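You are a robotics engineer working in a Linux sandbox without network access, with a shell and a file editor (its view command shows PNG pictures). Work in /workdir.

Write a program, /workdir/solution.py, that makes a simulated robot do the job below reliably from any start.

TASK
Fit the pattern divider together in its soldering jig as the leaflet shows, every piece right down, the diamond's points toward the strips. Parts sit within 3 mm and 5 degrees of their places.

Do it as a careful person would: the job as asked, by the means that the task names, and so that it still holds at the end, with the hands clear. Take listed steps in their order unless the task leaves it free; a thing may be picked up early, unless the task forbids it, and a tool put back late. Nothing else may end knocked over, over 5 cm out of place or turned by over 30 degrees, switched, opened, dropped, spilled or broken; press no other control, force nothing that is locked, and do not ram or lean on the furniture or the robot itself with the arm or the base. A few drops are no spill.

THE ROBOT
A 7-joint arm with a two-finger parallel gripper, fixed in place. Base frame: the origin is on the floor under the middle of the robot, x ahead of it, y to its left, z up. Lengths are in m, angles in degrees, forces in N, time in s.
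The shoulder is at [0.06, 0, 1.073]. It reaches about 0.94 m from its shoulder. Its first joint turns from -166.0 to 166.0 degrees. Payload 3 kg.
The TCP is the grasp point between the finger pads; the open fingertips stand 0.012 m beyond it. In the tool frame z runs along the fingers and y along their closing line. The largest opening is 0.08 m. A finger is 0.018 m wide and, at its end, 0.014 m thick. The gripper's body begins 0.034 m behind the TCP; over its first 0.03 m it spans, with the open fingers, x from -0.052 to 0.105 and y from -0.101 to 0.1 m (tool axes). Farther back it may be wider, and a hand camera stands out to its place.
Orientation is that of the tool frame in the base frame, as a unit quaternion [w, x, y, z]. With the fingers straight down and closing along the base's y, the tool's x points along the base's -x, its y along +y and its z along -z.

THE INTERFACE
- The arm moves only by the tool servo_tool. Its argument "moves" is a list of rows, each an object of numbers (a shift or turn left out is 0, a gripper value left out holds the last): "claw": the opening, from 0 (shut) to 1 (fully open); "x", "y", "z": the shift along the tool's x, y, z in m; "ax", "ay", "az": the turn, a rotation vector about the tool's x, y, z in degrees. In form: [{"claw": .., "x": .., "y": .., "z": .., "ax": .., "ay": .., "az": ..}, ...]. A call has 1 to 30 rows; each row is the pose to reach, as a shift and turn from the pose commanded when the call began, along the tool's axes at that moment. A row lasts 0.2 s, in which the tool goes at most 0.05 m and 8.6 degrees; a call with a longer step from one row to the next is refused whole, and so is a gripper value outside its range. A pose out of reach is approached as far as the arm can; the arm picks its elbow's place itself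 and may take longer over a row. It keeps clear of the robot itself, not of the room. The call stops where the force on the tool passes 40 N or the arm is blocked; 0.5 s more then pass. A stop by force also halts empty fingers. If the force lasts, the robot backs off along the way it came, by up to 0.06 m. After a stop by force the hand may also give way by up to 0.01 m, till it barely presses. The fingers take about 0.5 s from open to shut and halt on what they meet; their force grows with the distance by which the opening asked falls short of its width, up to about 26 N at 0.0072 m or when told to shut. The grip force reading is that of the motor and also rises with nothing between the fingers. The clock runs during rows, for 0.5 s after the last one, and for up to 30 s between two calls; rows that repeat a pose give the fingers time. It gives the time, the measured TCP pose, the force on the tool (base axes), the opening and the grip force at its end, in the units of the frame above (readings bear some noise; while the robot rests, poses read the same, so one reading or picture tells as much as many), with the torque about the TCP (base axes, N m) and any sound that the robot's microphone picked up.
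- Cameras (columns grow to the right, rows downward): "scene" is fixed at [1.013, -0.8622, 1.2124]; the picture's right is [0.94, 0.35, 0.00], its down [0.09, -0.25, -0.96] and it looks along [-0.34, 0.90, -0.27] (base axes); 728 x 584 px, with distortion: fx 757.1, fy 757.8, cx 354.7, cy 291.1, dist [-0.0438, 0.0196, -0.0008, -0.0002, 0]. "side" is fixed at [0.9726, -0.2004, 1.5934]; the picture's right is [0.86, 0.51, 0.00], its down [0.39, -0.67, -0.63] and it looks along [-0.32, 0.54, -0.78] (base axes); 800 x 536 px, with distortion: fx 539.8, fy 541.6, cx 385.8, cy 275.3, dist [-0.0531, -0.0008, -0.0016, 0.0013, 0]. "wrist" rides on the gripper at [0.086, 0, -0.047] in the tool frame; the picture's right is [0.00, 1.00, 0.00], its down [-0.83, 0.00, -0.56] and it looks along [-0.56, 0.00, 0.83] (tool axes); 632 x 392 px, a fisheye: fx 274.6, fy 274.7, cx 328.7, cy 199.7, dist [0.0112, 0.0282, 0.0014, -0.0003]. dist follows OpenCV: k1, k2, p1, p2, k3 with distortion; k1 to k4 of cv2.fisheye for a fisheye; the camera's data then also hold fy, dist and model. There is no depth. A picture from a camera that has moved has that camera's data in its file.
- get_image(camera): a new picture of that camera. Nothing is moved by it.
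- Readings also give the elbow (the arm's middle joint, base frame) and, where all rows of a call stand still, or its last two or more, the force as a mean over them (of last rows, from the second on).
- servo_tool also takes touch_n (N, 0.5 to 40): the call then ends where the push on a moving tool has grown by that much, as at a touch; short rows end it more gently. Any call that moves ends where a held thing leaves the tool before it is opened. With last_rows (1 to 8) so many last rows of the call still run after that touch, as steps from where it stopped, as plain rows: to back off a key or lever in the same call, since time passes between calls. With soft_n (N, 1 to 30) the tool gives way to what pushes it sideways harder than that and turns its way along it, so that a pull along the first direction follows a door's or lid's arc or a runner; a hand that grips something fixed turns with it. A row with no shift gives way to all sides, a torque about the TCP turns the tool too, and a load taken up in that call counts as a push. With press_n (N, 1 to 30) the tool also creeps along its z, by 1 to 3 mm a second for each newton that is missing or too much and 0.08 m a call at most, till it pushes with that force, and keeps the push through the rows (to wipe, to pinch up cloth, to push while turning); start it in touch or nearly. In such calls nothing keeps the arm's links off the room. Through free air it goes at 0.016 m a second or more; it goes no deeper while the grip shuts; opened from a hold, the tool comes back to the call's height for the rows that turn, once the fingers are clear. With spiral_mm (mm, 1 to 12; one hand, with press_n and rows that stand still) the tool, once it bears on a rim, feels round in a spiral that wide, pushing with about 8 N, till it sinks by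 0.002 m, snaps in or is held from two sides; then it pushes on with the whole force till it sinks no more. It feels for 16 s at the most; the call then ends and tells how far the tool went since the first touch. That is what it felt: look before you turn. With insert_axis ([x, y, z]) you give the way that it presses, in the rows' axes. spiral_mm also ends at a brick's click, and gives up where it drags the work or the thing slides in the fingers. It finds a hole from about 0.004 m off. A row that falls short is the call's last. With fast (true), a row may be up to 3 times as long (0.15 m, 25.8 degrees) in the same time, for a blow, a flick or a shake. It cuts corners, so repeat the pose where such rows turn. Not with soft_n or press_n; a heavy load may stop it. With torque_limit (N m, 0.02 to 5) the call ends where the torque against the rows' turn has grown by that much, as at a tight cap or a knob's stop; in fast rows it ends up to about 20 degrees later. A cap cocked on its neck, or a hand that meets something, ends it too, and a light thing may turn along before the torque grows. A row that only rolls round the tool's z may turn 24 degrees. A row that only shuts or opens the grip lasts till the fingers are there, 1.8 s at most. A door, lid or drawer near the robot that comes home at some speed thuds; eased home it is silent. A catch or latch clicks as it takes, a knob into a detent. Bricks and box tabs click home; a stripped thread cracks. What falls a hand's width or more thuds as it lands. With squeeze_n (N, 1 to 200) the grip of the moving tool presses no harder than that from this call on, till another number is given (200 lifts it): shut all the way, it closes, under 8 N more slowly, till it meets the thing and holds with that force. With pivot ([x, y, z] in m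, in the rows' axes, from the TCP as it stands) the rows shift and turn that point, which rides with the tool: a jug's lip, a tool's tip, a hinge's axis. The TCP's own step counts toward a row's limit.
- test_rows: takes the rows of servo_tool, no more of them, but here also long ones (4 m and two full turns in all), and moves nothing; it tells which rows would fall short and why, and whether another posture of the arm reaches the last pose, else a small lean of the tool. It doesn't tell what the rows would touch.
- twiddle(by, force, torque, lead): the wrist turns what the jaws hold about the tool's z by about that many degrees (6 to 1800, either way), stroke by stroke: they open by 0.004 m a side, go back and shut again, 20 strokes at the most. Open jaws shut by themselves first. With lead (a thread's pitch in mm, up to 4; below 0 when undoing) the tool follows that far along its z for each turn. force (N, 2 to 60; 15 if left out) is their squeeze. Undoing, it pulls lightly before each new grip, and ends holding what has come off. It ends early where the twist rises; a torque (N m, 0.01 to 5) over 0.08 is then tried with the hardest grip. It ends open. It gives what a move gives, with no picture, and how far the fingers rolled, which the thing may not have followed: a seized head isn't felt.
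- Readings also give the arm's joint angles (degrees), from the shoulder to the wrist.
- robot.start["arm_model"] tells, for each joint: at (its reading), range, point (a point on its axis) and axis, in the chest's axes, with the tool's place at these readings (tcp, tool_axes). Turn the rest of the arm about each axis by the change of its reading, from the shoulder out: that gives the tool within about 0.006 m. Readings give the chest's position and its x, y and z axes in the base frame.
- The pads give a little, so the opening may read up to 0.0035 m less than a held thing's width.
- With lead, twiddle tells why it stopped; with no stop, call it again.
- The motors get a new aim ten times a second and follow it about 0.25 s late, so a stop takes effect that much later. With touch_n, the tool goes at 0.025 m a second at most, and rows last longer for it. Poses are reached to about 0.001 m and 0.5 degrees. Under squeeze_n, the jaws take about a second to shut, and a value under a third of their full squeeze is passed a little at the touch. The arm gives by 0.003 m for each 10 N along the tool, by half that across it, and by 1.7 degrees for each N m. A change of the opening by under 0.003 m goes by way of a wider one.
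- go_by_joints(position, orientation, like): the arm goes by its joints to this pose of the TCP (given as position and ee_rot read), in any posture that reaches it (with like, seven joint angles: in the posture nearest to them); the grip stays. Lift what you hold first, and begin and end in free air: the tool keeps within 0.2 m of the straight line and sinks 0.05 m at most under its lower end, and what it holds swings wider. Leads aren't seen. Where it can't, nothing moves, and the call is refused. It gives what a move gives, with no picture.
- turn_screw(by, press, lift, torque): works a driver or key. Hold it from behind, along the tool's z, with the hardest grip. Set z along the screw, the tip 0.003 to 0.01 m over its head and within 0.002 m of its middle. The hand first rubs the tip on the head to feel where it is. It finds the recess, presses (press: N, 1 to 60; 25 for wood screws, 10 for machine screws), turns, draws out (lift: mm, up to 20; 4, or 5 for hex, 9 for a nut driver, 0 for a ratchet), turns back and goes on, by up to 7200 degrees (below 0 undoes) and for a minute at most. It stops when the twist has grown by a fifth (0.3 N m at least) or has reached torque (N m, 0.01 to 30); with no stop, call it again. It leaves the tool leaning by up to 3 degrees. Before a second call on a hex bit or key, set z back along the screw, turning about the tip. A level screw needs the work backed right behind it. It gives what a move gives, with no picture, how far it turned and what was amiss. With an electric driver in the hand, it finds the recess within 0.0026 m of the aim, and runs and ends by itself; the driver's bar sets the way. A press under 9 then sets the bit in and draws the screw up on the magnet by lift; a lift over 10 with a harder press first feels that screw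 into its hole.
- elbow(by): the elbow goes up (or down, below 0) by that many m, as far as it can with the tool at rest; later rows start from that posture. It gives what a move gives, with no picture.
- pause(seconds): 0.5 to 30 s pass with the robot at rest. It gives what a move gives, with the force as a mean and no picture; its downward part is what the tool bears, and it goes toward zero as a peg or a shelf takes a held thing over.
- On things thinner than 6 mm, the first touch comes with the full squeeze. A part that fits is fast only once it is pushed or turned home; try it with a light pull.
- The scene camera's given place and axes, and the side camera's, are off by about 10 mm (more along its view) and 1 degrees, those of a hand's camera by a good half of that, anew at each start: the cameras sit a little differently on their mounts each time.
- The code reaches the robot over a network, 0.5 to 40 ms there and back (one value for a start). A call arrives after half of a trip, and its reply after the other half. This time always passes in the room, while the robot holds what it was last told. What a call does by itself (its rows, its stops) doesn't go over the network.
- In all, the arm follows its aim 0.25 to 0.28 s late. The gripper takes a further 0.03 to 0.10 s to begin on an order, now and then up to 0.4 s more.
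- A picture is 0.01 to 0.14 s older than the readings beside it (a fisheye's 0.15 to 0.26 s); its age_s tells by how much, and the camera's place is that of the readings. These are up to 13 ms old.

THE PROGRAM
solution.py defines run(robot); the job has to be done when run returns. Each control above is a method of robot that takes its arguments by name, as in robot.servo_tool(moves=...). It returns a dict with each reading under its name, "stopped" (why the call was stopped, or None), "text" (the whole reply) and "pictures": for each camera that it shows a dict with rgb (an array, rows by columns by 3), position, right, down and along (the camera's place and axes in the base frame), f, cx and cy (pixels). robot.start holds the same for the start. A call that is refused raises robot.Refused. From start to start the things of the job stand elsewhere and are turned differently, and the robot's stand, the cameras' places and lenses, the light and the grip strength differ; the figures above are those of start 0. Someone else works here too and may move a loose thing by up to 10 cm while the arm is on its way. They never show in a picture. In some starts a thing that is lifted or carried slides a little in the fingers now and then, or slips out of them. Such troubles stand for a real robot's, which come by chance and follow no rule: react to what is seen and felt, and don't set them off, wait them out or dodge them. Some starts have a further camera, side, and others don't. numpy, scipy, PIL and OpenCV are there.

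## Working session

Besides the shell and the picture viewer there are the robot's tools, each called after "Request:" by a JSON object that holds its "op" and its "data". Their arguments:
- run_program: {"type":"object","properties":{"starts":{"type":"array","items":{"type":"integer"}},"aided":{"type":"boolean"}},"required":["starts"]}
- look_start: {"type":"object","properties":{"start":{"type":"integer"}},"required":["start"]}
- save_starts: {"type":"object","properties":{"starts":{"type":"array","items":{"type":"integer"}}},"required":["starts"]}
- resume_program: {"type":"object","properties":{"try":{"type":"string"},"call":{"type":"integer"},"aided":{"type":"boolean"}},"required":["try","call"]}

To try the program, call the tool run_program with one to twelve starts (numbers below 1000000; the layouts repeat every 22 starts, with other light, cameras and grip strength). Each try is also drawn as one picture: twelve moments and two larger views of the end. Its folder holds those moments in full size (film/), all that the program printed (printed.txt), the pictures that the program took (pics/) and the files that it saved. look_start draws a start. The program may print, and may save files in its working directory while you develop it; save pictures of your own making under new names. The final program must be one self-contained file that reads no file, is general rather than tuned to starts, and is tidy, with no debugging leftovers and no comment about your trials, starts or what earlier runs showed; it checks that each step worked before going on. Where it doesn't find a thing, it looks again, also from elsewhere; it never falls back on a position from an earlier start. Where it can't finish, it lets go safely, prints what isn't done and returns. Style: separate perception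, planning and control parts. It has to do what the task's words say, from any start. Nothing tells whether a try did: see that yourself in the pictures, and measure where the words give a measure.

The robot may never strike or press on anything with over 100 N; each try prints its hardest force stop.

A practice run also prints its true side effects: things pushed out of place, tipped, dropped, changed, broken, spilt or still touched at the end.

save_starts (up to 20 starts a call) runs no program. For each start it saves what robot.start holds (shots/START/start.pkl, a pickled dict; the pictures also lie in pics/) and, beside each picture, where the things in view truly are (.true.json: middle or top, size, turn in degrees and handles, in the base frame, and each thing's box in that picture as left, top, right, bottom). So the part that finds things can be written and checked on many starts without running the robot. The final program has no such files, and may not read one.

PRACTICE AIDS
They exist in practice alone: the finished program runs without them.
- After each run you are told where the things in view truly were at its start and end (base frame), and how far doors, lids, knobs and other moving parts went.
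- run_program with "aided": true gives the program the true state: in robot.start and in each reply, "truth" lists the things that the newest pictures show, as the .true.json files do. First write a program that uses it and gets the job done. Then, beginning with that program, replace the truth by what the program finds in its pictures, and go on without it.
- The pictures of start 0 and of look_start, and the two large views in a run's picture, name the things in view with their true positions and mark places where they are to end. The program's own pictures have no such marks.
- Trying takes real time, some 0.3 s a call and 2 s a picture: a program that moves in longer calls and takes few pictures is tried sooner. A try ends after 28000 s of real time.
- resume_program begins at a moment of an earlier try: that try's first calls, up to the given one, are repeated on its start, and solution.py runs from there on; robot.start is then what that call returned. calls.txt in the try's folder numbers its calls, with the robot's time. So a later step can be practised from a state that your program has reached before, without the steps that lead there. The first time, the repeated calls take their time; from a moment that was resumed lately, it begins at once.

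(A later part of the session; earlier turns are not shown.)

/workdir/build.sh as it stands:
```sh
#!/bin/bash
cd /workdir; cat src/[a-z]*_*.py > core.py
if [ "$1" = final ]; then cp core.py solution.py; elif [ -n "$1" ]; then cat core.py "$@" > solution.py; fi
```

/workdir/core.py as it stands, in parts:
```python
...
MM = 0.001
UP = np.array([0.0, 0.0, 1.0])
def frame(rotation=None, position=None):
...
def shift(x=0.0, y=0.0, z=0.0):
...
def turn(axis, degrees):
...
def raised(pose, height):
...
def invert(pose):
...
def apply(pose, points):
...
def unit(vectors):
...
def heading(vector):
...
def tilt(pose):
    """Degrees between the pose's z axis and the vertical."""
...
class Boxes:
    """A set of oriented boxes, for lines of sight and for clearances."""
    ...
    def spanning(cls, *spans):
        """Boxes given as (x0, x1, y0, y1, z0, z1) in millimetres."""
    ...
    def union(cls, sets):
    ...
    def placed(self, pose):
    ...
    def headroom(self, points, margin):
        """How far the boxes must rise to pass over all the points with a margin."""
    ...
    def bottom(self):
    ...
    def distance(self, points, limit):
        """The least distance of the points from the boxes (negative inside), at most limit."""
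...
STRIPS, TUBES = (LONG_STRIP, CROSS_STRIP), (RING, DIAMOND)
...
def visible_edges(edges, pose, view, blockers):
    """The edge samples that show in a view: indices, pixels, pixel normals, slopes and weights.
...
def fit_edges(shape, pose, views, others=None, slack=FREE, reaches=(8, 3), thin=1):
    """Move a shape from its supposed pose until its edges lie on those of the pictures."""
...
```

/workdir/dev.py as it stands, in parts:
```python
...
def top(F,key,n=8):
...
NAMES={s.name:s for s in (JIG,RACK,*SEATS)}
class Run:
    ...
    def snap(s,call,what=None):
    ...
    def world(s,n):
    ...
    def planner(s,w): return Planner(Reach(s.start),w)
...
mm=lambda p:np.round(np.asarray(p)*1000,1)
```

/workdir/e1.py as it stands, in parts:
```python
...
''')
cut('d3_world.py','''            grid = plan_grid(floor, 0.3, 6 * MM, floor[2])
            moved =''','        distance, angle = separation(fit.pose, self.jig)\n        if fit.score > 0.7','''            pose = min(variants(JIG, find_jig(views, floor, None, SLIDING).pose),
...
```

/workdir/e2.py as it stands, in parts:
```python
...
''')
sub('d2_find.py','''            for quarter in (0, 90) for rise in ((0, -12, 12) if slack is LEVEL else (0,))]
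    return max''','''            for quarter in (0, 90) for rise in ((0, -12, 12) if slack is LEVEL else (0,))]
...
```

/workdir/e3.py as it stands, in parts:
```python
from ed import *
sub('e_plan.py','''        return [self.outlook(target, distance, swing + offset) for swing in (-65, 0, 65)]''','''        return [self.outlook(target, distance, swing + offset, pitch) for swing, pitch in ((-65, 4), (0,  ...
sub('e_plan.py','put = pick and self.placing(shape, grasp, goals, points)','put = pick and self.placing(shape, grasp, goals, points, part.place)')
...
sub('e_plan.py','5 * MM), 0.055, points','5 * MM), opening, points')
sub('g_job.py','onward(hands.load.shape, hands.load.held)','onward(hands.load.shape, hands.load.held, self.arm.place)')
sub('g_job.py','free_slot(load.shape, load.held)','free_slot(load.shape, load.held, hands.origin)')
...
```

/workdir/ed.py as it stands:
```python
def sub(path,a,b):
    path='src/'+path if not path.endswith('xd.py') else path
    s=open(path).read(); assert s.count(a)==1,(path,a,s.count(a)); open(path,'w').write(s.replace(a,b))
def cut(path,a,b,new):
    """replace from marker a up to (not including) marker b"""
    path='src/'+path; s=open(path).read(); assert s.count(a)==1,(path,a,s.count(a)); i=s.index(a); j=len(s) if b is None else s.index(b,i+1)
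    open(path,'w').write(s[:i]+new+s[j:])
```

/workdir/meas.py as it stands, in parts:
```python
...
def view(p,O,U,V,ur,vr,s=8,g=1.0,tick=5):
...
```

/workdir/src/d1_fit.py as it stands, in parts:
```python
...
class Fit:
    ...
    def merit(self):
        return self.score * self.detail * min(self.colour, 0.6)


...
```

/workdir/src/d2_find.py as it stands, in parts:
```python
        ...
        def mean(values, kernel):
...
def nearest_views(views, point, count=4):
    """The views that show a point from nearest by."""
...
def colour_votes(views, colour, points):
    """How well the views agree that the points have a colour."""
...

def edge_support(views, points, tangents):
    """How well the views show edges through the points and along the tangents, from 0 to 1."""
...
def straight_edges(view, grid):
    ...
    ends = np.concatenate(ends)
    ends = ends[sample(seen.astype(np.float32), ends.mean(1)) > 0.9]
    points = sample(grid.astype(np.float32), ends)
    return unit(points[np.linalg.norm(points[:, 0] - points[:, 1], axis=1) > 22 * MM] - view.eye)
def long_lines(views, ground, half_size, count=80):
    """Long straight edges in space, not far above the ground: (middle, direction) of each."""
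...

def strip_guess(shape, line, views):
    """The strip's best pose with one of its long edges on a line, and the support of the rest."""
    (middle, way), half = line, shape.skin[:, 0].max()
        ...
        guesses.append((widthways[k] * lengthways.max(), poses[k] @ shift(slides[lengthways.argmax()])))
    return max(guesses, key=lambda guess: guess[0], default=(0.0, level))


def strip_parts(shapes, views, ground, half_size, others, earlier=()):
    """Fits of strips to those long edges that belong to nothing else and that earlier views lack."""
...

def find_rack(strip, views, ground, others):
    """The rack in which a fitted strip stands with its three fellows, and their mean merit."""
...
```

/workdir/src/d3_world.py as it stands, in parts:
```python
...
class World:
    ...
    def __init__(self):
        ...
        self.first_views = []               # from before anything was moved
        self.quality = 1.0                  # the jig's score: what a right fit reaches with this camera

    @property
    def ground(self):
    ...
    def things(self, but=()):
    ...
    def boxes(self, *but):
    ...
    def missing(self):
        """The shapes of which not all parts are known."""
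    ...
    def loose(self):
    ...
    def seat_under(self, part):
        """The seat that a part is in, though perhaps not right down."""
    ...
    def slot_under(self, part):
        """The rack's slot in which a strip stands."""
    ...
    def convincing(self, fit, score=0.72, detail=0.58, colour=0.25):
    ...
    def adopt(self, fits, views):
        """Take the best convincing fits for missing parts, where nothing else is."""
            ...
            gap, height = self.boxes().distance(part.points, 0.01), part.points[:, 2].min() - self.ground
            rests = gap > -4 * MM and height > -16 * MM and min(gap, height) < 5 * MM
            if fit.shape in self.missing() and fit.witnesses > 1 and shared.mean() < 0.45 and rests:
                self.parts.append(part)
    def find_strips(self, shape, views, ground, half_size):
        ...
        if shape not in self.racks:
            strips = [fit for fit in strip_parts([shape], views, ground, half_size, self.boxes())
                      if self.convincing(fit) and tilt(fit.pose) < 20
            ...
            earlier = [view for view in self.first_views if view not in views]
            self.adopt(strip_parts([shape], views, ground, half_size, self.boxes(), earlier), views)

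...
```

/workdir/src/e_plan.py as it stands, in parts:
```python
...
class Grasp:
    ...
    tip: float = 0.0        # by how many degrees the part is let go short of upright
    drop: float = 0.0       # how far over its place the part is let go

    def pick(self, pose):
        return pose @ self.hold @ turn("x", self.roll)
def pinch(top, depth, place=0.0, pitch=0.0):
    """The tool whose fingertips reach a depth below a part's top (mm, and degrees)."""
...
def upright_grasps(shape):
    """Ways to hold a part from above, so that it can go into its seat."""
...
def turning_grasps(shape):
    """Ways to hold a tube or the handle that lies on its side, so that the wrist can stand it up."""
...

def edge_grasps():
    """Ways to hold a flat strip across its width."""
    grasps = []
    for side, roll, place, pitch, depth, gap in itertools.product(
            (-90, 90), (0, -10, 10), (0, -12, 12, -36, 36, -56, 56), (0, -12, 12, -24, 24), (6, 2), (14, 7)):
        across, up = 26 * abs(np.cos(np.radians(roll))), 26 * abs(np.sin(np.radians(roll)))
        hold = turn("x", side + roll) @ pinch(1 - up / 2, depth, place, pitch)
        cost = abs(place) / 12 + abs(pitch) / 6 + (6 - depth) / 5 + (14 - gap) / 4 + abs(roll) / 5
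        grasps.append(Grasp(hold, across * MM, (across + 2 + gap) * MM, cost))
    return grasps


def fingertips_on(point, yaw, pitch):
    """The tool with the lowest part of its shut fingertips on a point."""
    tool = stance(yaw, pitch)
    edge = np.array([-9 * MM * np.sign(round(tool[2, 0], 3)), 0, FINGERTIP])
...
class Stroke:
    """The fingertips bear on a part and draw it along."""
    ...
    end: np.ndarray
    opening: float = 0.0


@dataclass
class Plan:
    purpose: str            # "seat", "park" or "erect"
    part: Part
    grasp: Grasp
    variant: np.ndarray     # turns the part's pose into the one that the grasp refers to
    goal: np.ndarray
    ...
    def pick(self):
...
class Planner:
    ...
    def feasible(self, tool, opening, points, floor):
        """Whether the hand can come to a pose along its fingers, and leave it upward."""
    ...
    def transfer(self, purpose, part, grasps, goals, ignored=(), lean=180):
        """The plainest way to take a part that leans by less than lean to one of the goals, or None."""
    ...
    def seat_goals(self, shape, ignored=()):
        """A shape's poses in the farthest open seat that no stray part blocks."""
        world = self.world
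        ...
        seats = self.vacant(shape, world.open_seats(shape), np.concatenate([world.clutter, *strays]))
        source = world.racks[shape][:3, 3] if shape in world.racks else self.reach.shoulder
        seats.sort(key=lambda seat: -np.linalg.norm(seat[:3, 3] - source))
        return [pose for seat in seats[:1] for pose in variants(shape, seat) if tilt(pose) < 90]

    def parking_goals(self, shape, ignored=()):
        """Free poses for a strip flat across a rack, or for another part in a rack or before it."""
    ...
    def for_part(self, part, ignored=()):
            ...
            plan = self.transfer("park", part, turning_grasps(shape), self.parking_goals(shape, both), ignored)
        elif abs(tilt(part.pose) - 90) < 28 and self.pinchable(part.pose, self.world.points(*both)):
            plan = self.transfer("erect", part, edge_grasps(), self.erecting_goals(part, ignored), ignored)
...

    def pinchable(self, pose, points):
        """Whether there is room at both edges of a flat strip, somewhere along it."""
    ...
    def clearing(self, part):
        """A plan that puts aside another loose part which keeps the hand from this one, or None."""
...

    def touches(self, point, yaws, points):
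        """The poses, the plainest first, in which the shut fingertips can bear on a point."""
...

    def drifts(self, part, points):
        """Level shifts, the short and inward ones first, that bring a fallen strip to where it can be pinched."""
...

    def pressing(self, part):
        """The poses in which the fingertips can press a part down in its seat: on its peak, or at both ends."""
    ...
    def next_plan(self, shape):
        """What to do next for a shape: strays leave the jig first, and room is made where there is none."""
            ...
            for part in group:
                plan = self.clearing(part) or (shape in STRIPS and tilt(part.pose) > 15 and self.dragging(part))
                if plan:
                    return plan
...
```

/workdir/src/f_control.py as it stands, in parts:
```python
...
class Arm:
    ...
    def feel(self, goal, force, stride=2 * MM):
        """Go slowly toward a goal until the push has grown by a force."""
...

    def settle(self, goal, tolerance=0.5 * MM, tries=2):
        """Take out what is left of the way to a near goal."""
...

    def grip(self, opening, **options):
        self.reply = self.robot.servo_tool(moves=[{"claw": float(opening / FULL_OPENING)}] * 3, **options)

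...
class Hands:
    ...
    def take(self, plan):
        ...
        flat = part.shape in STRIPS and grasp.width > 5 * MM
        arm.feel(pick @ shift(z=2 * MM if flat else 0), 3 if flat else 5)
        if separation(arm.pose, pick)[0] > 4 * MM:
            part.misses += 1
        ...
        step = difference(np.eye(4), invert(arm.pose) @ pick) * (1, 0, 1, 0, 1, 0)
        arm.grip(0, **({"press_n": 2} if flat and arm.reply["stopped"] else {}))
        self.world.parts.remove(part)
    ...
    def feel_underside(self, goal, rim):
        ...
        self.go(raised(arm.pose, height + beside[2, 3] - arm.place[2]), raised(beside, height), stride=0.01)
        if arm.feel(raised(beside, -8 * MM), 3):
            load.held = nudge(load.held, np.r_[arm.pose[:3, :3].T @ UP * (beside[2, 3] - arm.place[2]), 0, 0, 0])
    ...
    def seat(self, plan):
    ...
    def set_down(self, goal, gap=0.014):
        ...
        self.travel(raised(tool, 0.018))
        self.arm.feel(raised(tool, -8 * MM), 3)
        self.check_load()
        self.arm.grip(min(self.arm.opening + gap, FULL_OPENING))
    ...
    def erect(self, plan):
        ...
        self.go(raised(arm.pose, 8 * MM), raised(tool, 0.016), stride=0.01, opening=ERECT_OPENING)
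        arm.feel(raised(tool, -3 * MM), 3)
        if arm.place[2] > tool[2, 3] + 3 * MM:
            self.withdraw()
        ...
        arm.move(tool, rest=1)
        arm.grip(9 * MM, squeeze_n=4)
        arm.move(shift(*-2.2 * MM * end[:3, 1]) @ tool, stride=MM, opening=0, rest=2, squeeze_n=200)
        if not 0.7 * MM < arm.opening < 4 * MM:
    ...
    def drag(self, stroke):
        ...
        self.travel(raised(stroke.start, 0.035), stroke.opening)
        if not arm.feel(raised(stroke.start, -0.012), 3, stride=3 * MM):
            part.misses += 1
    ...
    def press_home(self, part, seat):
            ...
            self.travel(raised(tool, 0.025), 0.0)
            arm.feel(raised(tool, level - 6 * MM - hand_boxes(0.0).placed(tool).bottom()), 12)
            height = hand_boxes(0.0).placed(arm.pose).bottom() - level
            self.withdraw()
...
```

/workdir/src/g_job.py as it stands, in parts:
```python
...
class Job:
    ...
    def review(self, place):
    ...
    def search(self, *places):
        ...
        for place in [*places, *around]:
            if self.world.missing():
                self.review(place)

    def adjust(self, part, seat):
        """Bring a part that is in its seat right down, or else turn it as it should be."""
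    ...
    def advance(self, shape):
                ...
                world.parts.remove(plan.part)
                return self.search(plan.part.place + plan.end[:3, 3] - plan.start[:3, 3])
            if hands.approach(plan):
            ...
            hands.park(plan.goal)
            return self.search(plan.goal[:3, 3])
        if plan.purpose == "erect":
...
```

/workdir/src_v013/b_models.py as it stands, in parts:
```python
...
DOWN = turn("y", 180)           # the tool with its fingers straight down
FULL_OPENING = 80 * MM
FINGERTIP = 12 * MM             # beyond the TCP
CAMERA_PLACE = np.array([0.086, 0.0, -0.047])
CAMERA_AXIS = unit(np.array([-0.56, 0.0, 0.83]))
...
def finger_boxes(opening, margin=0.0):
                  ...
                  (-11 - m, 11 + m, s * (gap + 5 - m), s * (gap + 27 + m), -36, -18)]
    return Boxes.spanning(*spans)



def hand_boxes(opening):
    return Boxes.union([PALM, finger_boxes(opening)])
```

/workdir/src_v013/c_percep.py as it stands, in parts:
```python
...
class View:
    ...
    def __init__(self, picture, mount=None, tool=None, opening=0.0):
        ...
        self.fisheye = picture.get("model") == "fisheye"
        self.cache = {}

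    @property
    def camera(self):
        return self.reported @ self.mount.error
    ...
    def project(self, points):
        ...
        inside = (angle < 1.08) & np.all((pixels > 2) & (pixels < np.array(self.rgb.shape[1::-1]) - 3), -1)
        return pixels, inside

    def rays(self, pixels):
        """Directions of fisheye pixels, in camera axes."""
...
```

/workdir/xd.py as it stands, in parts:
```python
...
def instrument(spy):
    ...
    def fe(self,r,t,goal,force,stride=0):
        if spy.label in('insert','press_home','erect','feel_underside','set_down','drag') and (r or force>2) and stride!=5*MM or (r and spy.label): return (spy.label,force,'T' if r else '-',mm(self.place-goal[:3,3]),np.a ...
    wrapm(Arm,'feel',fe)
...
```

View /workdir/v/a.png

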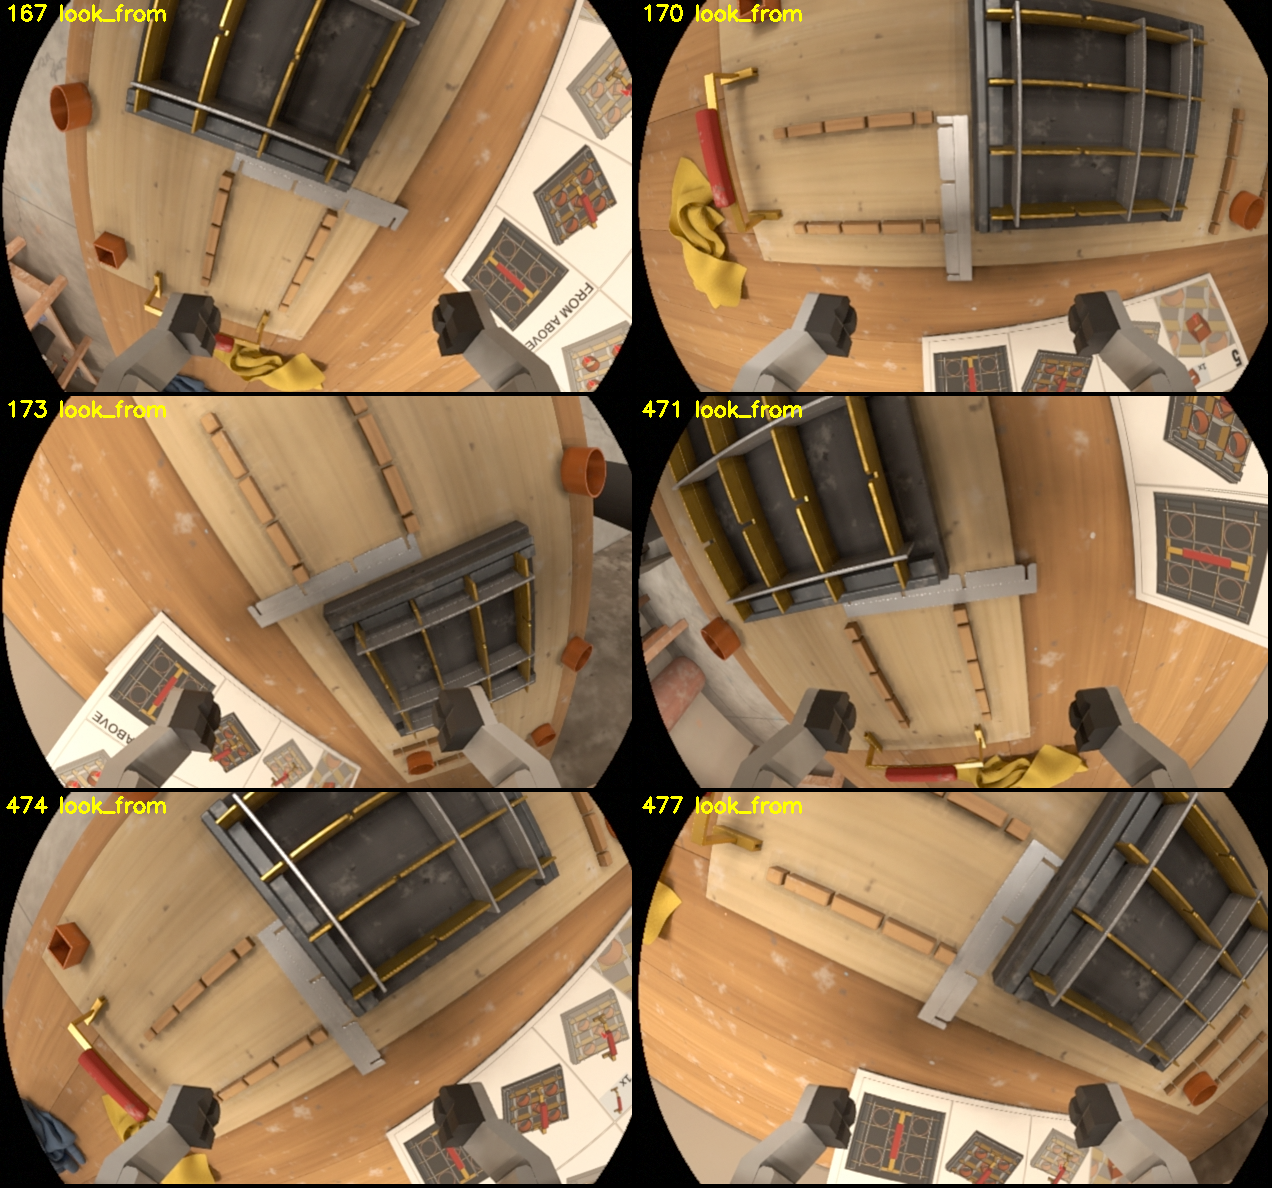

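```bash
cd /workdir
cat > e4.py <<'EOF'
from ed import *
sub('c_percep.py','''        self.cache = {}

    @property
    def camera''','''        self.blind = None       # a picture that is 1 where the view is to be ignored
        self.cache = {}

    @property
    def camera''')
sub('c_percep.py','''        return pixels, inside

    def rays''','''        return pixels, inside if self.blind is None else inside & (sample(self.blind, pixels) == 0)

    def rays''')
sub('d2_find.py','''def edge_support(views''','''def without_edges(view, things):
    """A copy of the view that ignores the edges of known things, given as (shape, pose)."""
    other = copy.copy(view)
    other.blind = np.zeros(view.rgb.shape[:2], np.uint8)
    for shape, pose in things:
        pixels, normals = visible_edges(shape.edges, pose, view, Boxes())[1:3]
        dashes = pixels[:, None] + np.array([[-2.5], [2.5]]) * normals[:, None, ::-1] * (1, -1)
        cv2.polylines(other.blind, np.round(dashes).astype(np.int32), False, 1, 2)
    return other


def edge_support(views''')
sub('d2_find.py','''    ends = ends[sample(seen.astype(np.float32), ends.mean(1)) > 0.9]
''','''    ends = ends[sample(seen.astype(np.float32), np.linspace(ends[:, 0], ends[:, 1], 9)).mean(0) > 0.45]
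''')
cut('d2_find.py','def strip_parts(','def find_rack(','''def strip_parts(shape, views, ground, half_size, things, earlier=()):
    """Fits of a strip to those long edges that belong to no known thing and that earlier views lack."""
    views, earlier = nearest_views(views, ground, 5), nearest_views(earlier, ground, 5)
    fresh = [without_edges(view, things) for view in views]
    others = Boxes.union(other.boxes.placed(pose) for other, pose in things)
    guesses = []
    for middle, way in long_lines(fresh, ground, half_size):
        points = middle + np.outer(np.linspace(-0.07, 0.07, 29), way)
        if earlier and edge_support(earlier, points, way).mean() > 0.8 * edge_support(views, points, way).mean():
            continue
        for support, pose in strip_guesses(shape, (middle, way), views)[:2]:
            colour = colour_votes(views, shape.colour, apply(pose, shape.patches[shape.colour])).mean()
            skin = apply(pose, shape.skin)
            free = others.distance(skin, 0.01) > -4 * MM and skin[:, 2].min() > ground[2] - 0.016
            if free and (earlier or abs(pose[2, 2]) > 0.93):
                guesses.append((support * colour, pose))
    return [fit_edges(shape, pose @ turn("x", flip), fresh, others, reaches=(5, 3))
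            for _, pose in sorted(guesses, key=lambda guess: -guess[0])[:16] for flip in (0, 180)]


''')
sub('d2_find.py','''def strip_guess(shape, line, views):
    """The strip's best pose with one of its long edges on a line, and the support of the rest."""''','''def strip_guesses(shape, line, views):
    """Poses of a strip with one long edge on a line, as (support of its other edges, pose), the best first."""''')
sub('d2_find.py','''    return max(guesses, key=lambda guess: guess[0], default=(0.0, level))''','''    return sorted(guesses, key=lambda guess: -guess[0])''')
sub('d3_world.py','strip_parts([shape], views, ground, half_size, self.boxes())','strip_parts(shape, views, ground, half_size, self.things())')
sub('d3_world.py','strip_parts([shape], views, ground, half_size, self.boxes(), earlier)','strip_parts(shape, views, ground, half_size, self.things(), earlier)')
sub('d3_world.py','''            rests = gap > -4 * MM and height > -16 * MM and min(gap, height) < 5 * MM
''','''            stable = fit.shape not in STRIPS or abs(tilt(fit.pose) - 90) < 25
            rests = gap > -4 * MM and height > -14 * MM and (gap < 5 * MM or stable and height < 5 * MM)
''')
EOF
python3 e4.py && ./build.sh && cat > t28.py <<'EOF'
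from dev import *
import sys
for name in sys.argv[1:]:
  R=Run(name); S=[n for n in R.snaps]
  for k,n in enumerate(S):
    if n['what']!='update' or len(n['views'])>5: continue
    w=R.world(n); V=[R.V[i] for i in n['views']]; g=np.r_[n['middle'][:2],w.ground]
    for p in list(w.parts):
        if p.shape in STRIPS and w.seat_under(p) is None and w.slot_under(p) is None: w.parts.remove(p)
    for sh in STRIPS:
        if sh not in w.missing(): continue
        t=time.time(); F=strip_parts(sh,V,g,.2,w.things(),w.first_views); t=time.time()-t; N=len(w.parts); w.adopt(F,V); A=[p.pose for p in w.parts[N:]]
        print(name,n['call'],mm(g[:2]),'%.1fs'%t,' | '.join('%s%s t%d %.2f %.2f %.2f %d'%('*'*any(f.pose is a for a in A),np.round(f.pose[:3,3]*1000).astype(int),tilt(f.pose),f.score/w.quality,f.detail/w.quality,f.colour,f.seen) for f in top([f for f in F if w.convincing(f)],lambda f:f.merit,3)),flush=True)
EOF
python3 t28.py 014_start1 > o1.txt & python3 t28.py 013_start8 015_start1 > o2.txt; wait; cat o1.txt o2.txt
```

```text
013_start8 55 [422.7 521.7] 1.8s *[426 524 751] t4 0.81 0.65 0.74 1574 | [413 536 762] t9 0.83 0.72 0.50 1580 | [441 507 763] t170 0.78 0.62 0.47 1511Traceback (most recent call last):
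  File "/workdir/t28.py", line 12, in <module>
    t=time.time(); F=strip_parts(sh,V,g,.2,w.things(),w.first_views); t=time.time()-t; N=len(w.parts); w.adopt(F,V); A=[p.pose for p in w.parts[N:]]
                     ~~~~~~~~~~~^^^^^^^^^^^^^^^^^^^^^^^^^^^^^^^^^^^^
  File "/workdir/core.py", line 901, in strip_parts
    return [fit_edges(shape, pose @ turn("x", flip), fresh, others, reaches=(5, 3))
            ~~~~~~~~~^^^^^^^^^^^^^^^^^^^^^^^^^^^^^^^^^^^^^^^^^^^^^^^^^^^^^^^^^^^^^^
  File "/workdir/core.py", line 635, in fit_edges
    index, pixels, normals, slopes, weights = visible_edges(edges, pose, view, blockers)
                                              ~~~~~~~~~~~~~^^^^^^^^^^^^^^^^^^^^^^^^^^^^^
  File "/workdir/core.py", line 601, in visible_edges
    moved = view.project(points[index, None] + 0.1 * MM * pose[:3, :3].T)[0]
            ~~~~~~~~~~~~^^^^^^^^^^^^^^^^^^^^^^^^^^^^^^^^^^^^^^^^^^^^^^^^^
  File "/workdir/core.py", line 405, in project
    return pixels, inside if self.blind is None else inside & (sample(self.blind, pixels) == 0)
                                                               ~~~~~~^^^^^^^^^^^^^^^^^^^^
  File "/workdir/core.py", line 490, in sample
    values = cv2.remap(image, padded, None, cv2.INTER_LINEAR, borderMode=cv2.BORDER_REPLICATE)
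cv2.error: OpenCV(4.12.0) /io/opencv/modules/imgproc/src/imgwarp.cpp:1703: error: (-215:Assertion failed) !_map1.empty() in function 'remap'

Traceback (most recent call last):
  File "/workdir/t28.py", line 12, in <module>
    t=time.time(); F=strip_parts(sh,V,g,.2,w.things(),w.first_views); t=time.time()-t; N=len(w.parts); w.adopt(F,V); A=[p.pose for p in w.parts[N:]]
                     ~~~~~~~~~~~^^^^^^^^^^^^^^^^^^^^^^^^^^^^^^^^^^^^
  File "/workdir/core.py", line 901, in strip_parts
    return [fit_edges(shape, pose @ turn("x", flip), fresh, others, reaches=(5, 3))
            ~~~~~~~~~^^^^^^^^^^^^^^^^^^^^^^^^^^^^^^^^^^^^^^^^^^^^^^^^^^^^^^^^^^^^^^
  File "/workdir/core.py", line 635, in fit_edges
    index, pixels, normals, slopes, weights = visible_edges(edges, pose, view, blockers)
                                              ~~~~~~~~~~~~~^^^^^^^^^^^^^^^^^^^^^^^^^^^^^
  File "/workdir/core.py", line 601, in visible_edges
    moved = view.project(points[index, None] + 0.1 * MM * pose[:3, :3].T)[0]
            ~~~~~~~~~~~~^^^^^^^^^^^^^^^^^^^^^^^^^^^^^^^^^^^^^^^^^^^^^^^^^
  File "/workdir/core.py", line 405, in project
    return pixels, inside if self.blind is None else inside & (sample(self.blind, pixels) == 0)
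                                                               ~~~~~~^^^^^^^^^^^^^^^^^^^^
  File "/workdir/core.py", line 490, in sample
    values = cv2.remap(image, padded, None, cv2.INTER_LINEAR, borderMode=cv2.BORDER_REPLICATE)
cv2.error: OpenCV(4.12.0) /io/opencv/modules/imgproc/src/imgwarp.cpp:1703: error: (-215:Assertion failed) !_map1.empty() in function 'remap'
```

```bash
cd /workdir && python3 -c "
from ed import *
sub('c_percep.py','(0, -len(flat) % 1024)','(0, 1024 - len(flat) % 1024)')" && ./build.sh && (python3 t28.py 014_start1 > o1.txt & python3 t28.py 013_start8 015_start1 > o2.txt; wait; cat o1.txt o2.txt)
```

```text
014_start1 12 [574.2 387.7] 1.2s *[686 320 750] t87 1.09 1.03 0.99 965
014_start1 29 [612.7 247. ] 2.1s *[617 250 751] t87 1.10 1.10 1.00 1841
014_start1 46 [717.3 353.7] 1.0s *[713 348 750] t91 1.09 1.10 0.99 1542 | [628 338 784] t12 0.78 0.59 0.95 192
014_start1 63 [729.9 364.7] 1.3s *[729 363 750] t90 1.08 1.10 0.99 1809 | [792 511 753] t33 1.03 0.73 0.76 1179 | [709 568 753] t49 0.79 0.82 0.66 922
014_start1 85 [465.6 632.3] 1.2s [750 554 741] t36 1.15 1.17 0.95 562 | [711 563 761] t36 1.02 1.02 0.88 725 | [635 622 764] t29 1.01 0.87 0.88 1149
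014_start1 105 [754.6 388.8] 1.4s [624 651 740] t43 1.14 1.15 0.97 572 | *[731 362 756] t119 1.11 1.15 0.99 1636 | [650 601 764] t50 0.96 0.94 0.85 759
014_start1 122 [718.2 352.2] 1.7s *[720 352 756] t117 1.12 1.14 0.99 1771 | [743 567 736] t50 1.07 0.66 0.75 927 | [751 533 754] t49 0.76 0.71 0.54 1033
014_start1 139 [708.4 341.2] 1.2s *[717 352 750] t93 1.12 1.15 0.99 1415 | [629 335 785] t6 1.08 0.59 0.98 280
014_start1 156 [702.7 345.8] 1.3s *[706 346 750] t91 1.06 1.08 0.99 1454 | [636 327 788] t54 0.86 0.66 0.92 113 | [766 497 784] t40 0.77 0.59 0.82 1307
014_start1 173 [722.5 363.2] 1.7s *[721 359 750] t92 1.10 1.13 0.99 1564 | [645 321 783] t3 1.29 0.80 0.98 207
014_start1 182 [574.2 387.7] 1.1s *[721 359 750] t88 1.03 0.99 0.99 1034 | [503 465 769] t10 1.15 0.61 0.96 141
014_start1 192 [724.7 188.1] 1.1s *[721 359 750] t94 1.12 1.06 0.99 1033 | [706 374 741] t37 0.89 0.60 0.88 345 | [871 140 735] t54 0.78 0.68 0.33 570
014_start1 212 [747. 385.] 1.7s *[724 357 750] t91 1.09 1.14 0.99 1568 | [640 314 784] t8 1.13 0.63 0.98 281 | [652 318 769] t155 1.03 0.58 0.99 558
014_start1 233 [749.8 382.7] 1.7s *[726 359 750] t91 1.09 1.14 0.99 1703
014_start1 254 [756.1 382.9] 3.2s *[729 360 756] t117 1.06 1.12 0.99 1634 | [628 335 783] t11 0.93 0.77 0.96 181
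014_start1 271 [710.4 344.5] 3.8s *[721 354 750] t91 1.11 1.16 0.99 1649
014_start1 292 [745.  377.5] 1.7s *[721 352 756] t117 1.11 1.13 0.99 1799 | [642 304 775] t152 0.73 0.61 0.97 1046
014_start1 309 [708.5 342.1] 2.0s *[719 351 750] t92 1.11 1.14 0.99 1372
014_start1 325 [718.8 327.1] 1.8s *[717 349 750] t92 1.13 1.16 0.99 1666 | [659 319 757] t0 0.82 0.59 0.96 916
014_start1 345 [760.2 389.9] 1.9s *[720 358 750] t88 1.10 1.20 0.99 1621 | [626 333 781] t169 1.00 1.16 0.95 143 | [639 321 788] t67 0.88 0.74 0.97 848
014_start1 362 [703.9 341.1] 2.2s *[710 346 750] t88 1.05 1.12 1.00 1613 | [636 302 764] t154 1.31 0.72 0.95 263 | [651 311 751] t24 0.88 0.85 0.97 629
014_start1 379 [726.1 363.3] 2.2s *[724 360 750] t89 1.12 1.13 0.99 1789 | [780 520 749] t46 0.87 0.80 0.48 1102 | [651 311 765] t10 0.86 0.60 0.99 962
014_start1 399 [748.7 385.7] 1.9s *[727 360 750] t88 1.08 1.14 0.99 1558 | [651 312 780] t5 0.73 0.67 0.94 952
014_start1 420 [753.9 383.2] 1.8s *[730 359 756] t61 1.12 1.13 0.99 1735 | [647 322 785] t7 1.15 0.68 0.98 509
014_start1 437 [711.4 344.3] 1.9s *[719 356 750] t90 1.10 1.14 0.99 1461 | [639 329 786] t121 1.08 0.58 0.99 725
014_start1 458 [746.3 380.9] 2.1s *[721 356 750] t88 1.10 1.18 0.99 1634 | [639 636 743] t44 1.06 0.99 0.96 656 | [672 597 753] t45 0.77 0.74 0.75 779
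014_start1 477 [748.  379.1] 2.0s [630 331 782] t1 1.40 1.32 0.99 342 | *[723 354 750] t88 1.08 1.13 0.99 1818 | [651 303 751] t169 0.90 0.66 0.98 1082
014_start1 490 [640.5 451.2] 1.7s *[723 354 750] t89 1.19 1.23 0.99 1146 | [631 330 782] t6 1.35 1.07 0.99 499
014_start1 500 [640.5 451.2] 2.5s *[724 354 750] t90 1.06 1.16 0.99 879 | [644 615 760] t36 1.00 0.83 0.86 1219 | [617 636 761] t36 0.97 0.83 0.83 1077
014_start1 509 [616.6 635.6] 1.9s [631 629 760] t27 0.88 0.82 0.81 1222 | [625 617 788] t23 0.74 0.63 0.77 1452
014_start1 518 [615.7 638.8] 1.9s [779 521 754] t32 1.00 1.00 0.62 836 | [650 612 763] t27 0.96 0.91 0.80 1326
014_start1 527 [615.6 638.7] 2.0s [764 541 748] t18 0.90 0.76 0.95 1053 | [634 800 767] t4 0.77 0.76 0.90 796 | [621 766 783] t7 0.75 0.74 0.92 918
014_start1 542 [617.4 641.7] 2.0s [629 629 762] t26 0.92 0.91 0.75 1252 | [787 512 761] t27 0.97 0.84 0.87 830 | [645 618 762] t28 0.87 0.79 0.77 1277
014_start1 557 [629.2 629.3] 1.9s [635 626 762] t24 0.91 0.81 0.84 1400 | [717 565 762] t24 0.93 0.75 0.86 1213 | [629 786 786] t8 0.73 0.61 0.94 893
013_start8 55 [422.7 521.7] 1.8s *[426 524 751] t4 0.81 0.65 0.74 1574 | [413 536 762] t9 0.83 0.72 0.50 1580 | [441 507 763] t170 0.78 0.62 0.47 1511
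013_start8 111 [564.9 370.8] 1.3s *[569 398 777] t88 1.17 1.14 0.57 1917
013_start8 150 [498.6 598.8] 1.0s 
013_start8 162 [569.3 397.9] 1.1s *[569 398 777] t89 1.21 1.16 0.62 2059
013_start8 174 [569.4 397.8] 1.1s *[569 398 778] t88 1.19 1.14 0.63 2061
013_start8 186 [569.3 397.9] 1.0s *[569 398 777] t89 1.21 1.16 0.62 2066
013_start8 438 [587.5 419.6] 1.6s [734 577 820] t12 0.88 0.79 0.99 564 | [783 599 767] t9 0.81 0.83 0.84 703 | [748 580 793] t10 0.83 0.80 0.97 654
013_start8 447 [580. 353.] 2.7s *[568 374 788] t4 1.17 1.07 0.56 1323 | *[538 415 788] t3 1.17 1.11 0.48 1202 | [583 386 789] t4 0.95 0.59 0.49 1593
013_start8 447 [580. 353.] 0.7s 
013_start8 457 [720.4 146.2] 1.1s 
013_start8 457 [720.4 146.2] 0.9s 
013_start8 466 [439.5 559.9] 1.0s *[538 415 788] t3 1.17 1.02 0.80 643
013_start8 466 [439.5 559.9] 0.7s 
013_start8 476 [815.9   5.5] 1.5s 
013_start8 476 [815.9   5.5] 1.8s 
013_start8 486 [344.1 700.5] 0.9s 
013_start8 486 [344.1 700.5] 0.7s [595 748 746] t40 0.73 0.79 0.35 864
013_start8 496 [447.6 263.2] 1.4s *[540 353 786] t4 0.80 0.58 0.28 655
013_start8 496 [447.6 263.2] 1.5s *[543 423 791] t13 0.96 0.96 0.72 318 | [528 412 790] t165 0.89 0.80 0.67 413 | [504 395 787] t163 0.75 0.70 0.75 531
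013_start8 505 [580. 353.] 2.0s *[568 374 788] t4 1.19 1.05 0.60 1233 | *[538 415 789] t3 1.22 1.13 0.53 1006
013_start8 505 [580. 353.] 1.0s 
013_start8 514 [580. 353.] 2.0s *[538 415 789] t3 1.22 1.13 0.53 1107 | *[568 374 788] t4 1.20 0.98 0.60 1223
013_start8 514 [580. 353.] 0.6s 
013_start8 523 [580. 353.] 2.1s *[538 415 789] t3 1.22 1.15 0.53 997 | *[568 374 788] t175 1.21 1.04 0.58 1207
013_start8 523 [580. 353.] 0.8s 
013_start8 532 [580. 353.] 2.0s *[568 374 788] t4 1.19 1.09 0.59 1237 | *[538 415 788] t3 1.23 1.15 0.52 1118 | [582 385 789] t4 0.94 0.60 0.52 1463
013_start8 532 [580. 353.] 0.7s 
013_start8 541 [580. 353.] 2.5s *[538 415 789] t3 1.24 1.14 0.54 1121 | *[568 374 788] t175 1.17 1.06 0.59 1238
013_start8 541 [580. 353.] 0.7s 
013_start8 550 [580. 353.] 2.3s *[538 415 788] t3 1.20 1.12 0.54 1012 | *[568 374 788] t4 1.17 1.04 0.58 1222 | [584 386 789] t4 0.94 0.58 0.50 1469
013_start8 550 [580. 353.] 0.6s 
013_start8 559 [580. 353.] 2.2s *[538 415 789] t3 1.22 1.15 0.52 1112 | *[568 374 789] t4 1.19 1.02 0.57 1232 | [584 386 790] t4 0.97 0.60 0.48 1472
013_start8 559 [580. 353.] 0.6s 
013_start8 568 [580. 353.] 2.3s *[568 374 788] t175 1.21 1.13 0.56 1209 | *[538 415 788] t3 1.22 1.09 0.54 1092
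013_start8 568 [580. 353.] 0.9s 
015_start1 25 [402.  568.7] 0.9s 
015_start1 40 [567.1 200.3] 1.5s *[571 202 750] t88 1.17 1.16 0.99 2049
015_start1 61 [571.3 202.4] 1.2s *[572 203 750] t90 1.10 1.14 0.99 1751
015_start1 83 [572.3 203.1] 1.3s *[571 204 751] t88 1.09 1.11 1.00 1987
015_start1 104 [571.2 203.7] 1.1s *[571 205 750] t91 1.10 1.14 1.00 1734
015_start1 126 [571.2 204.8] 1.1s *[570 204 750] t90 1.12 1.15 0.99 1899
015_start1 147 [570.4 204.3] 1.3s *[571 203 750] t88 1.15 1.14 1.00 2052 | [648 319 774] t28 1.08 0.64 0.95 60
015_start1 168 [571.4 203.3] 1.2s *[561 207 750] t90 1.10 1.13 1.00 1742 | [610 111 754] t14 0.85 0.74 0.44 1417 | [627  92 757] t7 0.88 0.70 0.43 1263
015_start1 189 [560.8 207.4] 1.3s *[561 203 750] t89 1.12 1.14 1.00 2051
015_start1 210 [561. 203.] 1.2s *[561 202 750] t90 1.10 1.13 1.00 1824 | [624  95 758] t5 0.81 0.80 0.43 1254
015_start1 233 [561.4 201.9] 1.1s *[564 203 750] t90 1.09 1.13 1.00 1980 | [611 105 762] t10 0.81 0.63 0.34 1480
```

```bash
cd /workdir && cat > e5.py <<'EOF'
from ed import *
sub('d1_fit.py','return self.score * self.detail * min(self.colour, 0.6)','return self.score * self.detail * min(self.colour, 0.6) * self.seen / (self.seen + 50)')
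sub('d3_world.py','''            self.adopt(strip_parts(shape, views, ground, half_size, self.things(), earlier), views)
''','''            bars = 0.95 - 0.11 * self.vain_searches, 0.85 - 0.13 * self.vain_searches
            self.adopt([fit for fit in strip_parts(shape, views, ground, half_size, self.things(), earlier)
                        if self.convincing(fit, *bars) and fit.seen > 400], views)
''')
sub('d3_world.py','''with this camera
''','''with this camera
        self.vain_searches = 0              # after each, a fainter sight of a fallen strip will do
''')
sub('g_job.py','''            if self.world.missing():
                self.review(place)
''','''            if self.world.missing():
                self.review(place)
        self.world.vain_searches = self.world.vain_searches + 1 if self.world.missing() else 0
''')
sub('e_plan.py','''    drop: float = 0.0       # how far over its place the part is let go
''','''    drop: float = 0.0       # how far over its place the part is let go
    squeeze: float = FULL_SQUEEZE
''')
sub('b_models.py','''FULL_OPENING = 80 * MM
''','''FULL_OPENING = 80 * MM
FULL_SQUEEZE = 200              # N, which is no limit
''')
sub('b_models.py','''    return Boxes.spanning(*spans)



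def hand''','''    return Boxes.spanning(*spans)


def hand''')
sub('b_models.py','''finger_boxes(opening)])
''','''finger_boxes(opening)])

''')
cut('e_plan.py','def edge_grasps():','def fingertips_on','''def edge_grasps():
    """Ways to hold a flat strip across its width. The very fingertips hold it only lightly, in its middle."""
    grasps = []
    for side, roll, place, pitch, depth, gap in itertools.product(
            (-90, 90), (0, -10, 10), (0, -10, 10, -36, 36), (0, -12, 12, -24, 24), (6, 2), (14, 7)):
        across, up = 26 * abs(np.cos(np.radians(roll))), 26 * abs(np.sin(np.radians(roll)))
        hold = turn("x", side + roll) @ pinch(1 - up / 2, depth, place, pitch)
        cost = abs(place) / 8 + abs(pitch) / 6 + (6 - depth) / 5 + (14 - gap) / 4 + abs(roll) / 5
        if depth > 2 or abs(place) <= (0 if pitch else 10):
            squeeze = FULL_SQUEEZE if depth > 2 else 10
            grasps.append(Grasp(hold, across * MM, (across + 2 + gap) * MM, cost, squeeze=squeeze))
    return grasps


''')
sub('e_plan.py','''    opening: float = 0.0


@dataclass
class Plan''','''    opening: float = 0.0

    @property
    def goal(self):
        return self.end @ invert(self.start) @ self.part.pose


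@dataclass
class Plan''')
sub('e_plan.py','''        elif abs(tilt(part.pose) - 90) < 28 and self.pinchable(part.pose, self.world.points(*both)):''','''        elif abs(tilt(part.pose) - 90) < 35:''')
cut('e_plan.py','    def pinchable(','    def touches(','''    def clearing(self, part, planning):
        """A plan that puts aside a loose part which is in the way of what planning finds for this one."""
        blockers = [other for other in self.world.loose() if other is not part and other.shape not in STRIPS]
        wanted = planning(part, blockers)
        if not wanted:
            return None
        for other in sorted(blockers, key=lambda other: -np.linalg.norm(other.place - part.place)):
            rest = [blocker for blocker in blockers if blocker is not other]
            plan = planning(part, rest)
            blockers, wanted = (rest, plan) if plan else (blockers, wanted)
        for other in blockers:
            busy = np.array([other.place, part.place, wanted.goal[:3, 3]])
            goals = [goal for goal in self.parking_goals(other.shape, [other])
                     if np.linalg.norm(busy - goal[:3, 3], axis=1).min() > 0.115]
            plan = (self.transfer("park", other, upright_grasps(other.shape), goals, lean=45)
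                    or self.transfer("park", other, turning_grasps(other.shape), goals))
            if plan:
                return plan
        return None

''')
cut('e_plan.py','    def drifts(','    def pressing(','''    def pinchable(self, level, points):
        """Whether the fingers have room to spare around the middle of a flat strip along a level frame."""
        return any(all(self.feasible(level @ turn("z", yaw) @ pinch(1, 2, place, pitch), 46 * MM, points, -np.inf)
                       for place in (-8, 8)) for pitch in (0, -12, 12) for yaw in (0, 180))

    def drifts(self, part, points):
        """Level shifts, the short and inward ones first, that bring a fallen strip to where it can be pinched."""
        half = part.shape.skin[:, 0].max() / MM - 2
        plate = Boxes.spanning((-half, half, -1, 1, -11, 11)).placed(part.pose)
        sunk = max(plate.headroom(points, 0.0), 0) + 2 * MM
        level = shift(*part.place - UP * 0.012 * abs(part.pose[2, 2])) @ turn("z", heading(part.pose[:3, 0]))
        homes = np.array([self.world.jig, *self.world.racks.values()])[:, :3, 3]
        limit = max(np.linalg.norm(homes - part.place, axis=1).min(), 0.17)
        drifts = []
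        for angle in np.arange(0, 360, 22.5):
            way = (level @ turn("z", angle))[:3, 0]
            outward = max(way @ unit((part.place - self.reach.shoulder) * (1, 1, 0)), 0)
            for distance in np.arange(1, 24) * 8 * MM:
                move = shift(*way * distance)
                if (plate.placed(move).headroom(points, 0.0) > sunk
                        or np.linalg.norm(homes - apply(move, part.place), axis=1).min() > limit):
                    break
                if distance > 0.01 and self.pinchable(move @ level, points):
                    drifts.append((distance + 0.1 * outward, way * distance))
                    break
        return [drift for _, drift in sorted(drifts, key=lambda pair: pair[0])]

    def dragging(self, part, ignored=()):
        """A stroke that draws a fallen strip out of a cramped place, or None."""
        if part.shape not in STRIPS or tilt(part.pose) < 15:
            return None
        points, yaw = self.world.points(part, *ignored), heading(part.pose[:3, 0])
        points = points[np.linalg.norm(points - part.place, axis=1) < 0.4]
        downhill = -np.sign(part.pose[2, 2]) * unit(part.pose[:3, 2] * (1, 1, 0)) * 0.01 * abs(part.pose[2, 2])
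        for drift in self.drifts(part, points)[part.misses:]:
            for place in (0, -30, 30, -55, 55):
                spot = apply(part.pose, (place * MM, 0, 0)) + downhill + MM * UP
                for tool in self.touches(spot, yaw + np.arange(0, 360, 90), points):
                    if all(self.feasible(shift(*drift * share + 2 * MM * UP) @ tool, 0.0, points, spot[2] - 5 * MM)
                           for share in np.linspace(1, 0, 8)):
                        return Stroke(part, tool, shift(*drift) @ tool)
        return None

''')
sub('e_plan.py','''                plan = self.clearing(part) or (shape in STRIPS and tilt(part.pose) > 15 and self.dragging(part))
''','''                plan = self.clearing(part, self.for_part) or self.dragging(part) or self.clearing(part, self.dragging)
''')
sub('e_plan.py','''        source = world.racks[shape][:3, 3] if shape in world.racks else self.reach.shoulder
        seats.sort(key=lambda seat: -np.linalg.norm(seat[:3, 3] - source))
''','''        sources = np.array([self.reach.shoulder, world.racks.get(shape, world.jig)[:3, 3]])
        seats.sort(key=lambda seat: -np.linalg.norm(sources - seat[:3, 3], axis=1).sum())
''')
sub('e_plan.py','''"""A shape's poses in the farthest open seat that no stray part blocks."""''','''"""A shape's poses in the open seat, farthest from the robot and the rack, that no stray part blocks."""''')
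sub('f_control.py','''    def settle(''','''    def land(self, tool, force, beyond):
        """Feel downward for something hard that is expected at a pose. True if it is met."""
        return bool(self.feel(raised(tool, 4 * MM), force, 4 * MM) or self.feel(raised(tool, -beyond), force, MM))

    def settle(''')
sub('f_control.py','''    def grip(self, opening, **options):
        self.reply = self.robot.servo_tool(moves=[{"claw": float(opening / FULL_OPENING)}] * 3, **options)''','''    def grip(self, opening, squeeze=FULL_SQUEEZE, **options):
        rows = [{"claw": float(opening / FULL_OPENING)}] * 3
        self.reply = self.robot.servo_tool(moves=rows, squeeze_n=squeeze, **options)''')
sub('f_control.py','''        arm.feel(pick @ shift(z=2 * MM if flat else 0), 3 if flat else 5)
''','''        arm.feel(*((pick @ shift(z=2 * MM), 3, MM) if flat else (pick, 5)))
''')
sub('f_control.py','arm.grip(0, **({"press_n"','arm.grip(0, grasp.squeeze, **({"press_n"')
sub('f_control.py','if arm.feel(raised(beside, -8 * MM), 3):','if arm.land(beside, 3, 8 * MM):')
sub('f_control.py','self.arm.feel(raised(tool, -8 * MM), 3)\n','self.arm.land(tool, 3, 8 * MM)\n')
sub('f_control.py','''        arm.feel(raised(tool, -3 * MM), 3)
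        if arm.place[2] > tool''','''        arm.land(tool, 3, 3 * MM)
        if arm.place[2] > tool''')
sub('f_control.py','arm.grip(9 * MM, squeeze_n=4)','arm.grip(9 * MM, squeeze=4)')
sub('f_control.py','rest=2, squeeze_n=200)','rest=2, squeeze_n=FULL_SQUEEZE)')
sub('f_control.py','if not arm.feel(raised(stroke.start, -0.012), 3, stride=3 * MM):','if not arm.land(stroke.start, 3, 0.012):')
sub('f_control.py','''            arm.feel(raised(tool, level - 6 * MM - hand_boxes(0.0).placed(tool).bottom()), 12)
''','''            arm.land(tool, 12, hand_boxes(0.0).placed(tool).bottom() - level + 6 * MM)
''')
sub('g_job.py','return self.search(plan.part.place + plan.end[:3, 3] - plan.start[:3, 3])','return self.search(plan.goal[:3, 3])')
sub('xd.py',"and stride!=5*MM or","and stride not in(5*MM,4*MM) or")
EOF
python3 e5.py && ./build.sh && cat > t29.py <<'EOF'
from dev import *
import sys
R=Run(sys.argv[1])
for call in map(int,sys.argv[2:]):
    n=R.snap(call,'plan'); w=R.world(n); P=R.planner(w); t=time.time(); r=P.next_plan(NAMES[n['shape']])
    if isinstance(r,Stroke): print(call,'stroke',mm(r.part.place),mm(r.start[:3,3]),mm((r.end-r.start)[:3,3]),round(tilt(r.start@DOWN)),round(time.time()-t,1))
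    else: print(call,r and (r.purpose,r.part.shape.name,mm(r.part.place),mm(r.goal[:3,3]),round(r.cost,1),mm(r.grasp.hold[:3,3]),round(tilt(r.pick@DOWN)),round(P.reach.roll(r.pick))),round(time.time()-t,1))
EOF
python3 t29.py 014_start1 12 29 46 63 85 105 139 192 325 420; python3 t29.py 013_start8 111 150
```

```text
12 stroke [686.3 320.5 750.3] [665.3 299.1 763.4] [68.  67.8  0. ] 0 1.6
29 None 1.5
46 stroke [713.  347.7 749.8] [691.5 326.7 762.8] [39.6 39.6  0. ] 0 0.9
63 stroke [728.6 362.9 750.1] [752.8 387.3 765.5] [28.2 28.3  0. ] 20 0.9
85 stroke [728.6 362.9 750.1] [752.8 387.3 765.5] [28.2 28.3  0. ] 20 1.2
105 stroke [730.7 362.2 756.3] [754.4 387.5 771.6] [31.2 25.1  0. ] 20 1.1
139 stroke [717.5 351.8 750.1] [695.9 331.  763.1] [39.8 39.4  0. ] 0 1.5
192 stroke [720.8 359.2 750.2] [699.4 338.3 763.5] [33.8 34.   0. ] 0 1.7
325 stroke [717.3 348.7 750. ] [717. 349. 763.] [ 30.5 -74.    0. ] 0 2.4
420 stroke [730.  359.5 756.3] [753.6 384.9 771.6] [31.  25.3  0. ] 20 1.1
111 stroke [569.3 397.9 777.2] [569.2 398.  790.2] [  1.6 -15.9   0. ] 0 1.3
150 stroke [569.3 397.9 777.2] [569.2 398.  790.2] [  1.6 -15.9   0. ] 0 2.1
```

```bash
cd /workdir && cat > e6.py <<'EOF'
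from ed import *
sub('e_plan.py','''        half = part.shape.skin[:, 0].max() / MM - 2
        plate = Boxes.spanning((-half, half, -1, 1, -11, 11)).placed(part.pose)
        sunk = max(plate.headroom(points, 0.0), 0) + 2 * MM
''','''        half = part.shape.skin[:, 0].max() / MM - 3
        plate = Boxes.spanning((-half, half, -1, 1, -10, 10)).placed(part.pose)
''')
sub('e_plan.py','headroom(points, 0.0) > sunk','headroom(points, 0.0) > 3.5 * MM')
sub('e_plan.py','axis=1).min(), 0.17)','axis=1).min(), 0.21)')
EOF
python3 e6.py && ./build.sh; python3 t29.py 014_start1 12 29 46 63 105 325 420; python3 t29.py 013_start8 111 150
```

```text
12 stroke [686.3 320.5 750.3] [665.3 299.1 763.4] [68.  67.8  0. ] 0 2.4
29 ('park', 'ring', array([535.8, 166.1, 759. ]), array([731.5, 300.9, 762. ]), np.float64(0.3), array([ 0.,  0., 15.]), 15, -29) 3.9
46 stroke [713.  347.7 749.8] [691.5 326.7 762.8] [39.6 39.6  0. ] 0 0.9
63 stroke [728.6 362.9 750.1] [752.8 387.3 765.5] [28.2 28.3  0. ] 20 0.9
105 stroke [730.7 362.2 756.3] [754.4 387.5 771.6] [31.2 25.1  0. ] 20 0.7
325 stroke [717.3 348.7 750. ] [695.8 327.8 762.9] [39.7 39.5  0. ] 0 1.3
420 stroke [730.  359.5 756.3] [753.6 384.9 771.6] [31.  25.3  0. ] 20 0.8
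111 stroke [569.3 397.9 777.2] [569.2 398.  790.2] [ -4.6 -15.3   0. ] 0 1.8
150 stroke [569.3 397.9 777.2] [569.2 398.  790.2] [ -4.6 -15.3   0. ] 0 2.2
```

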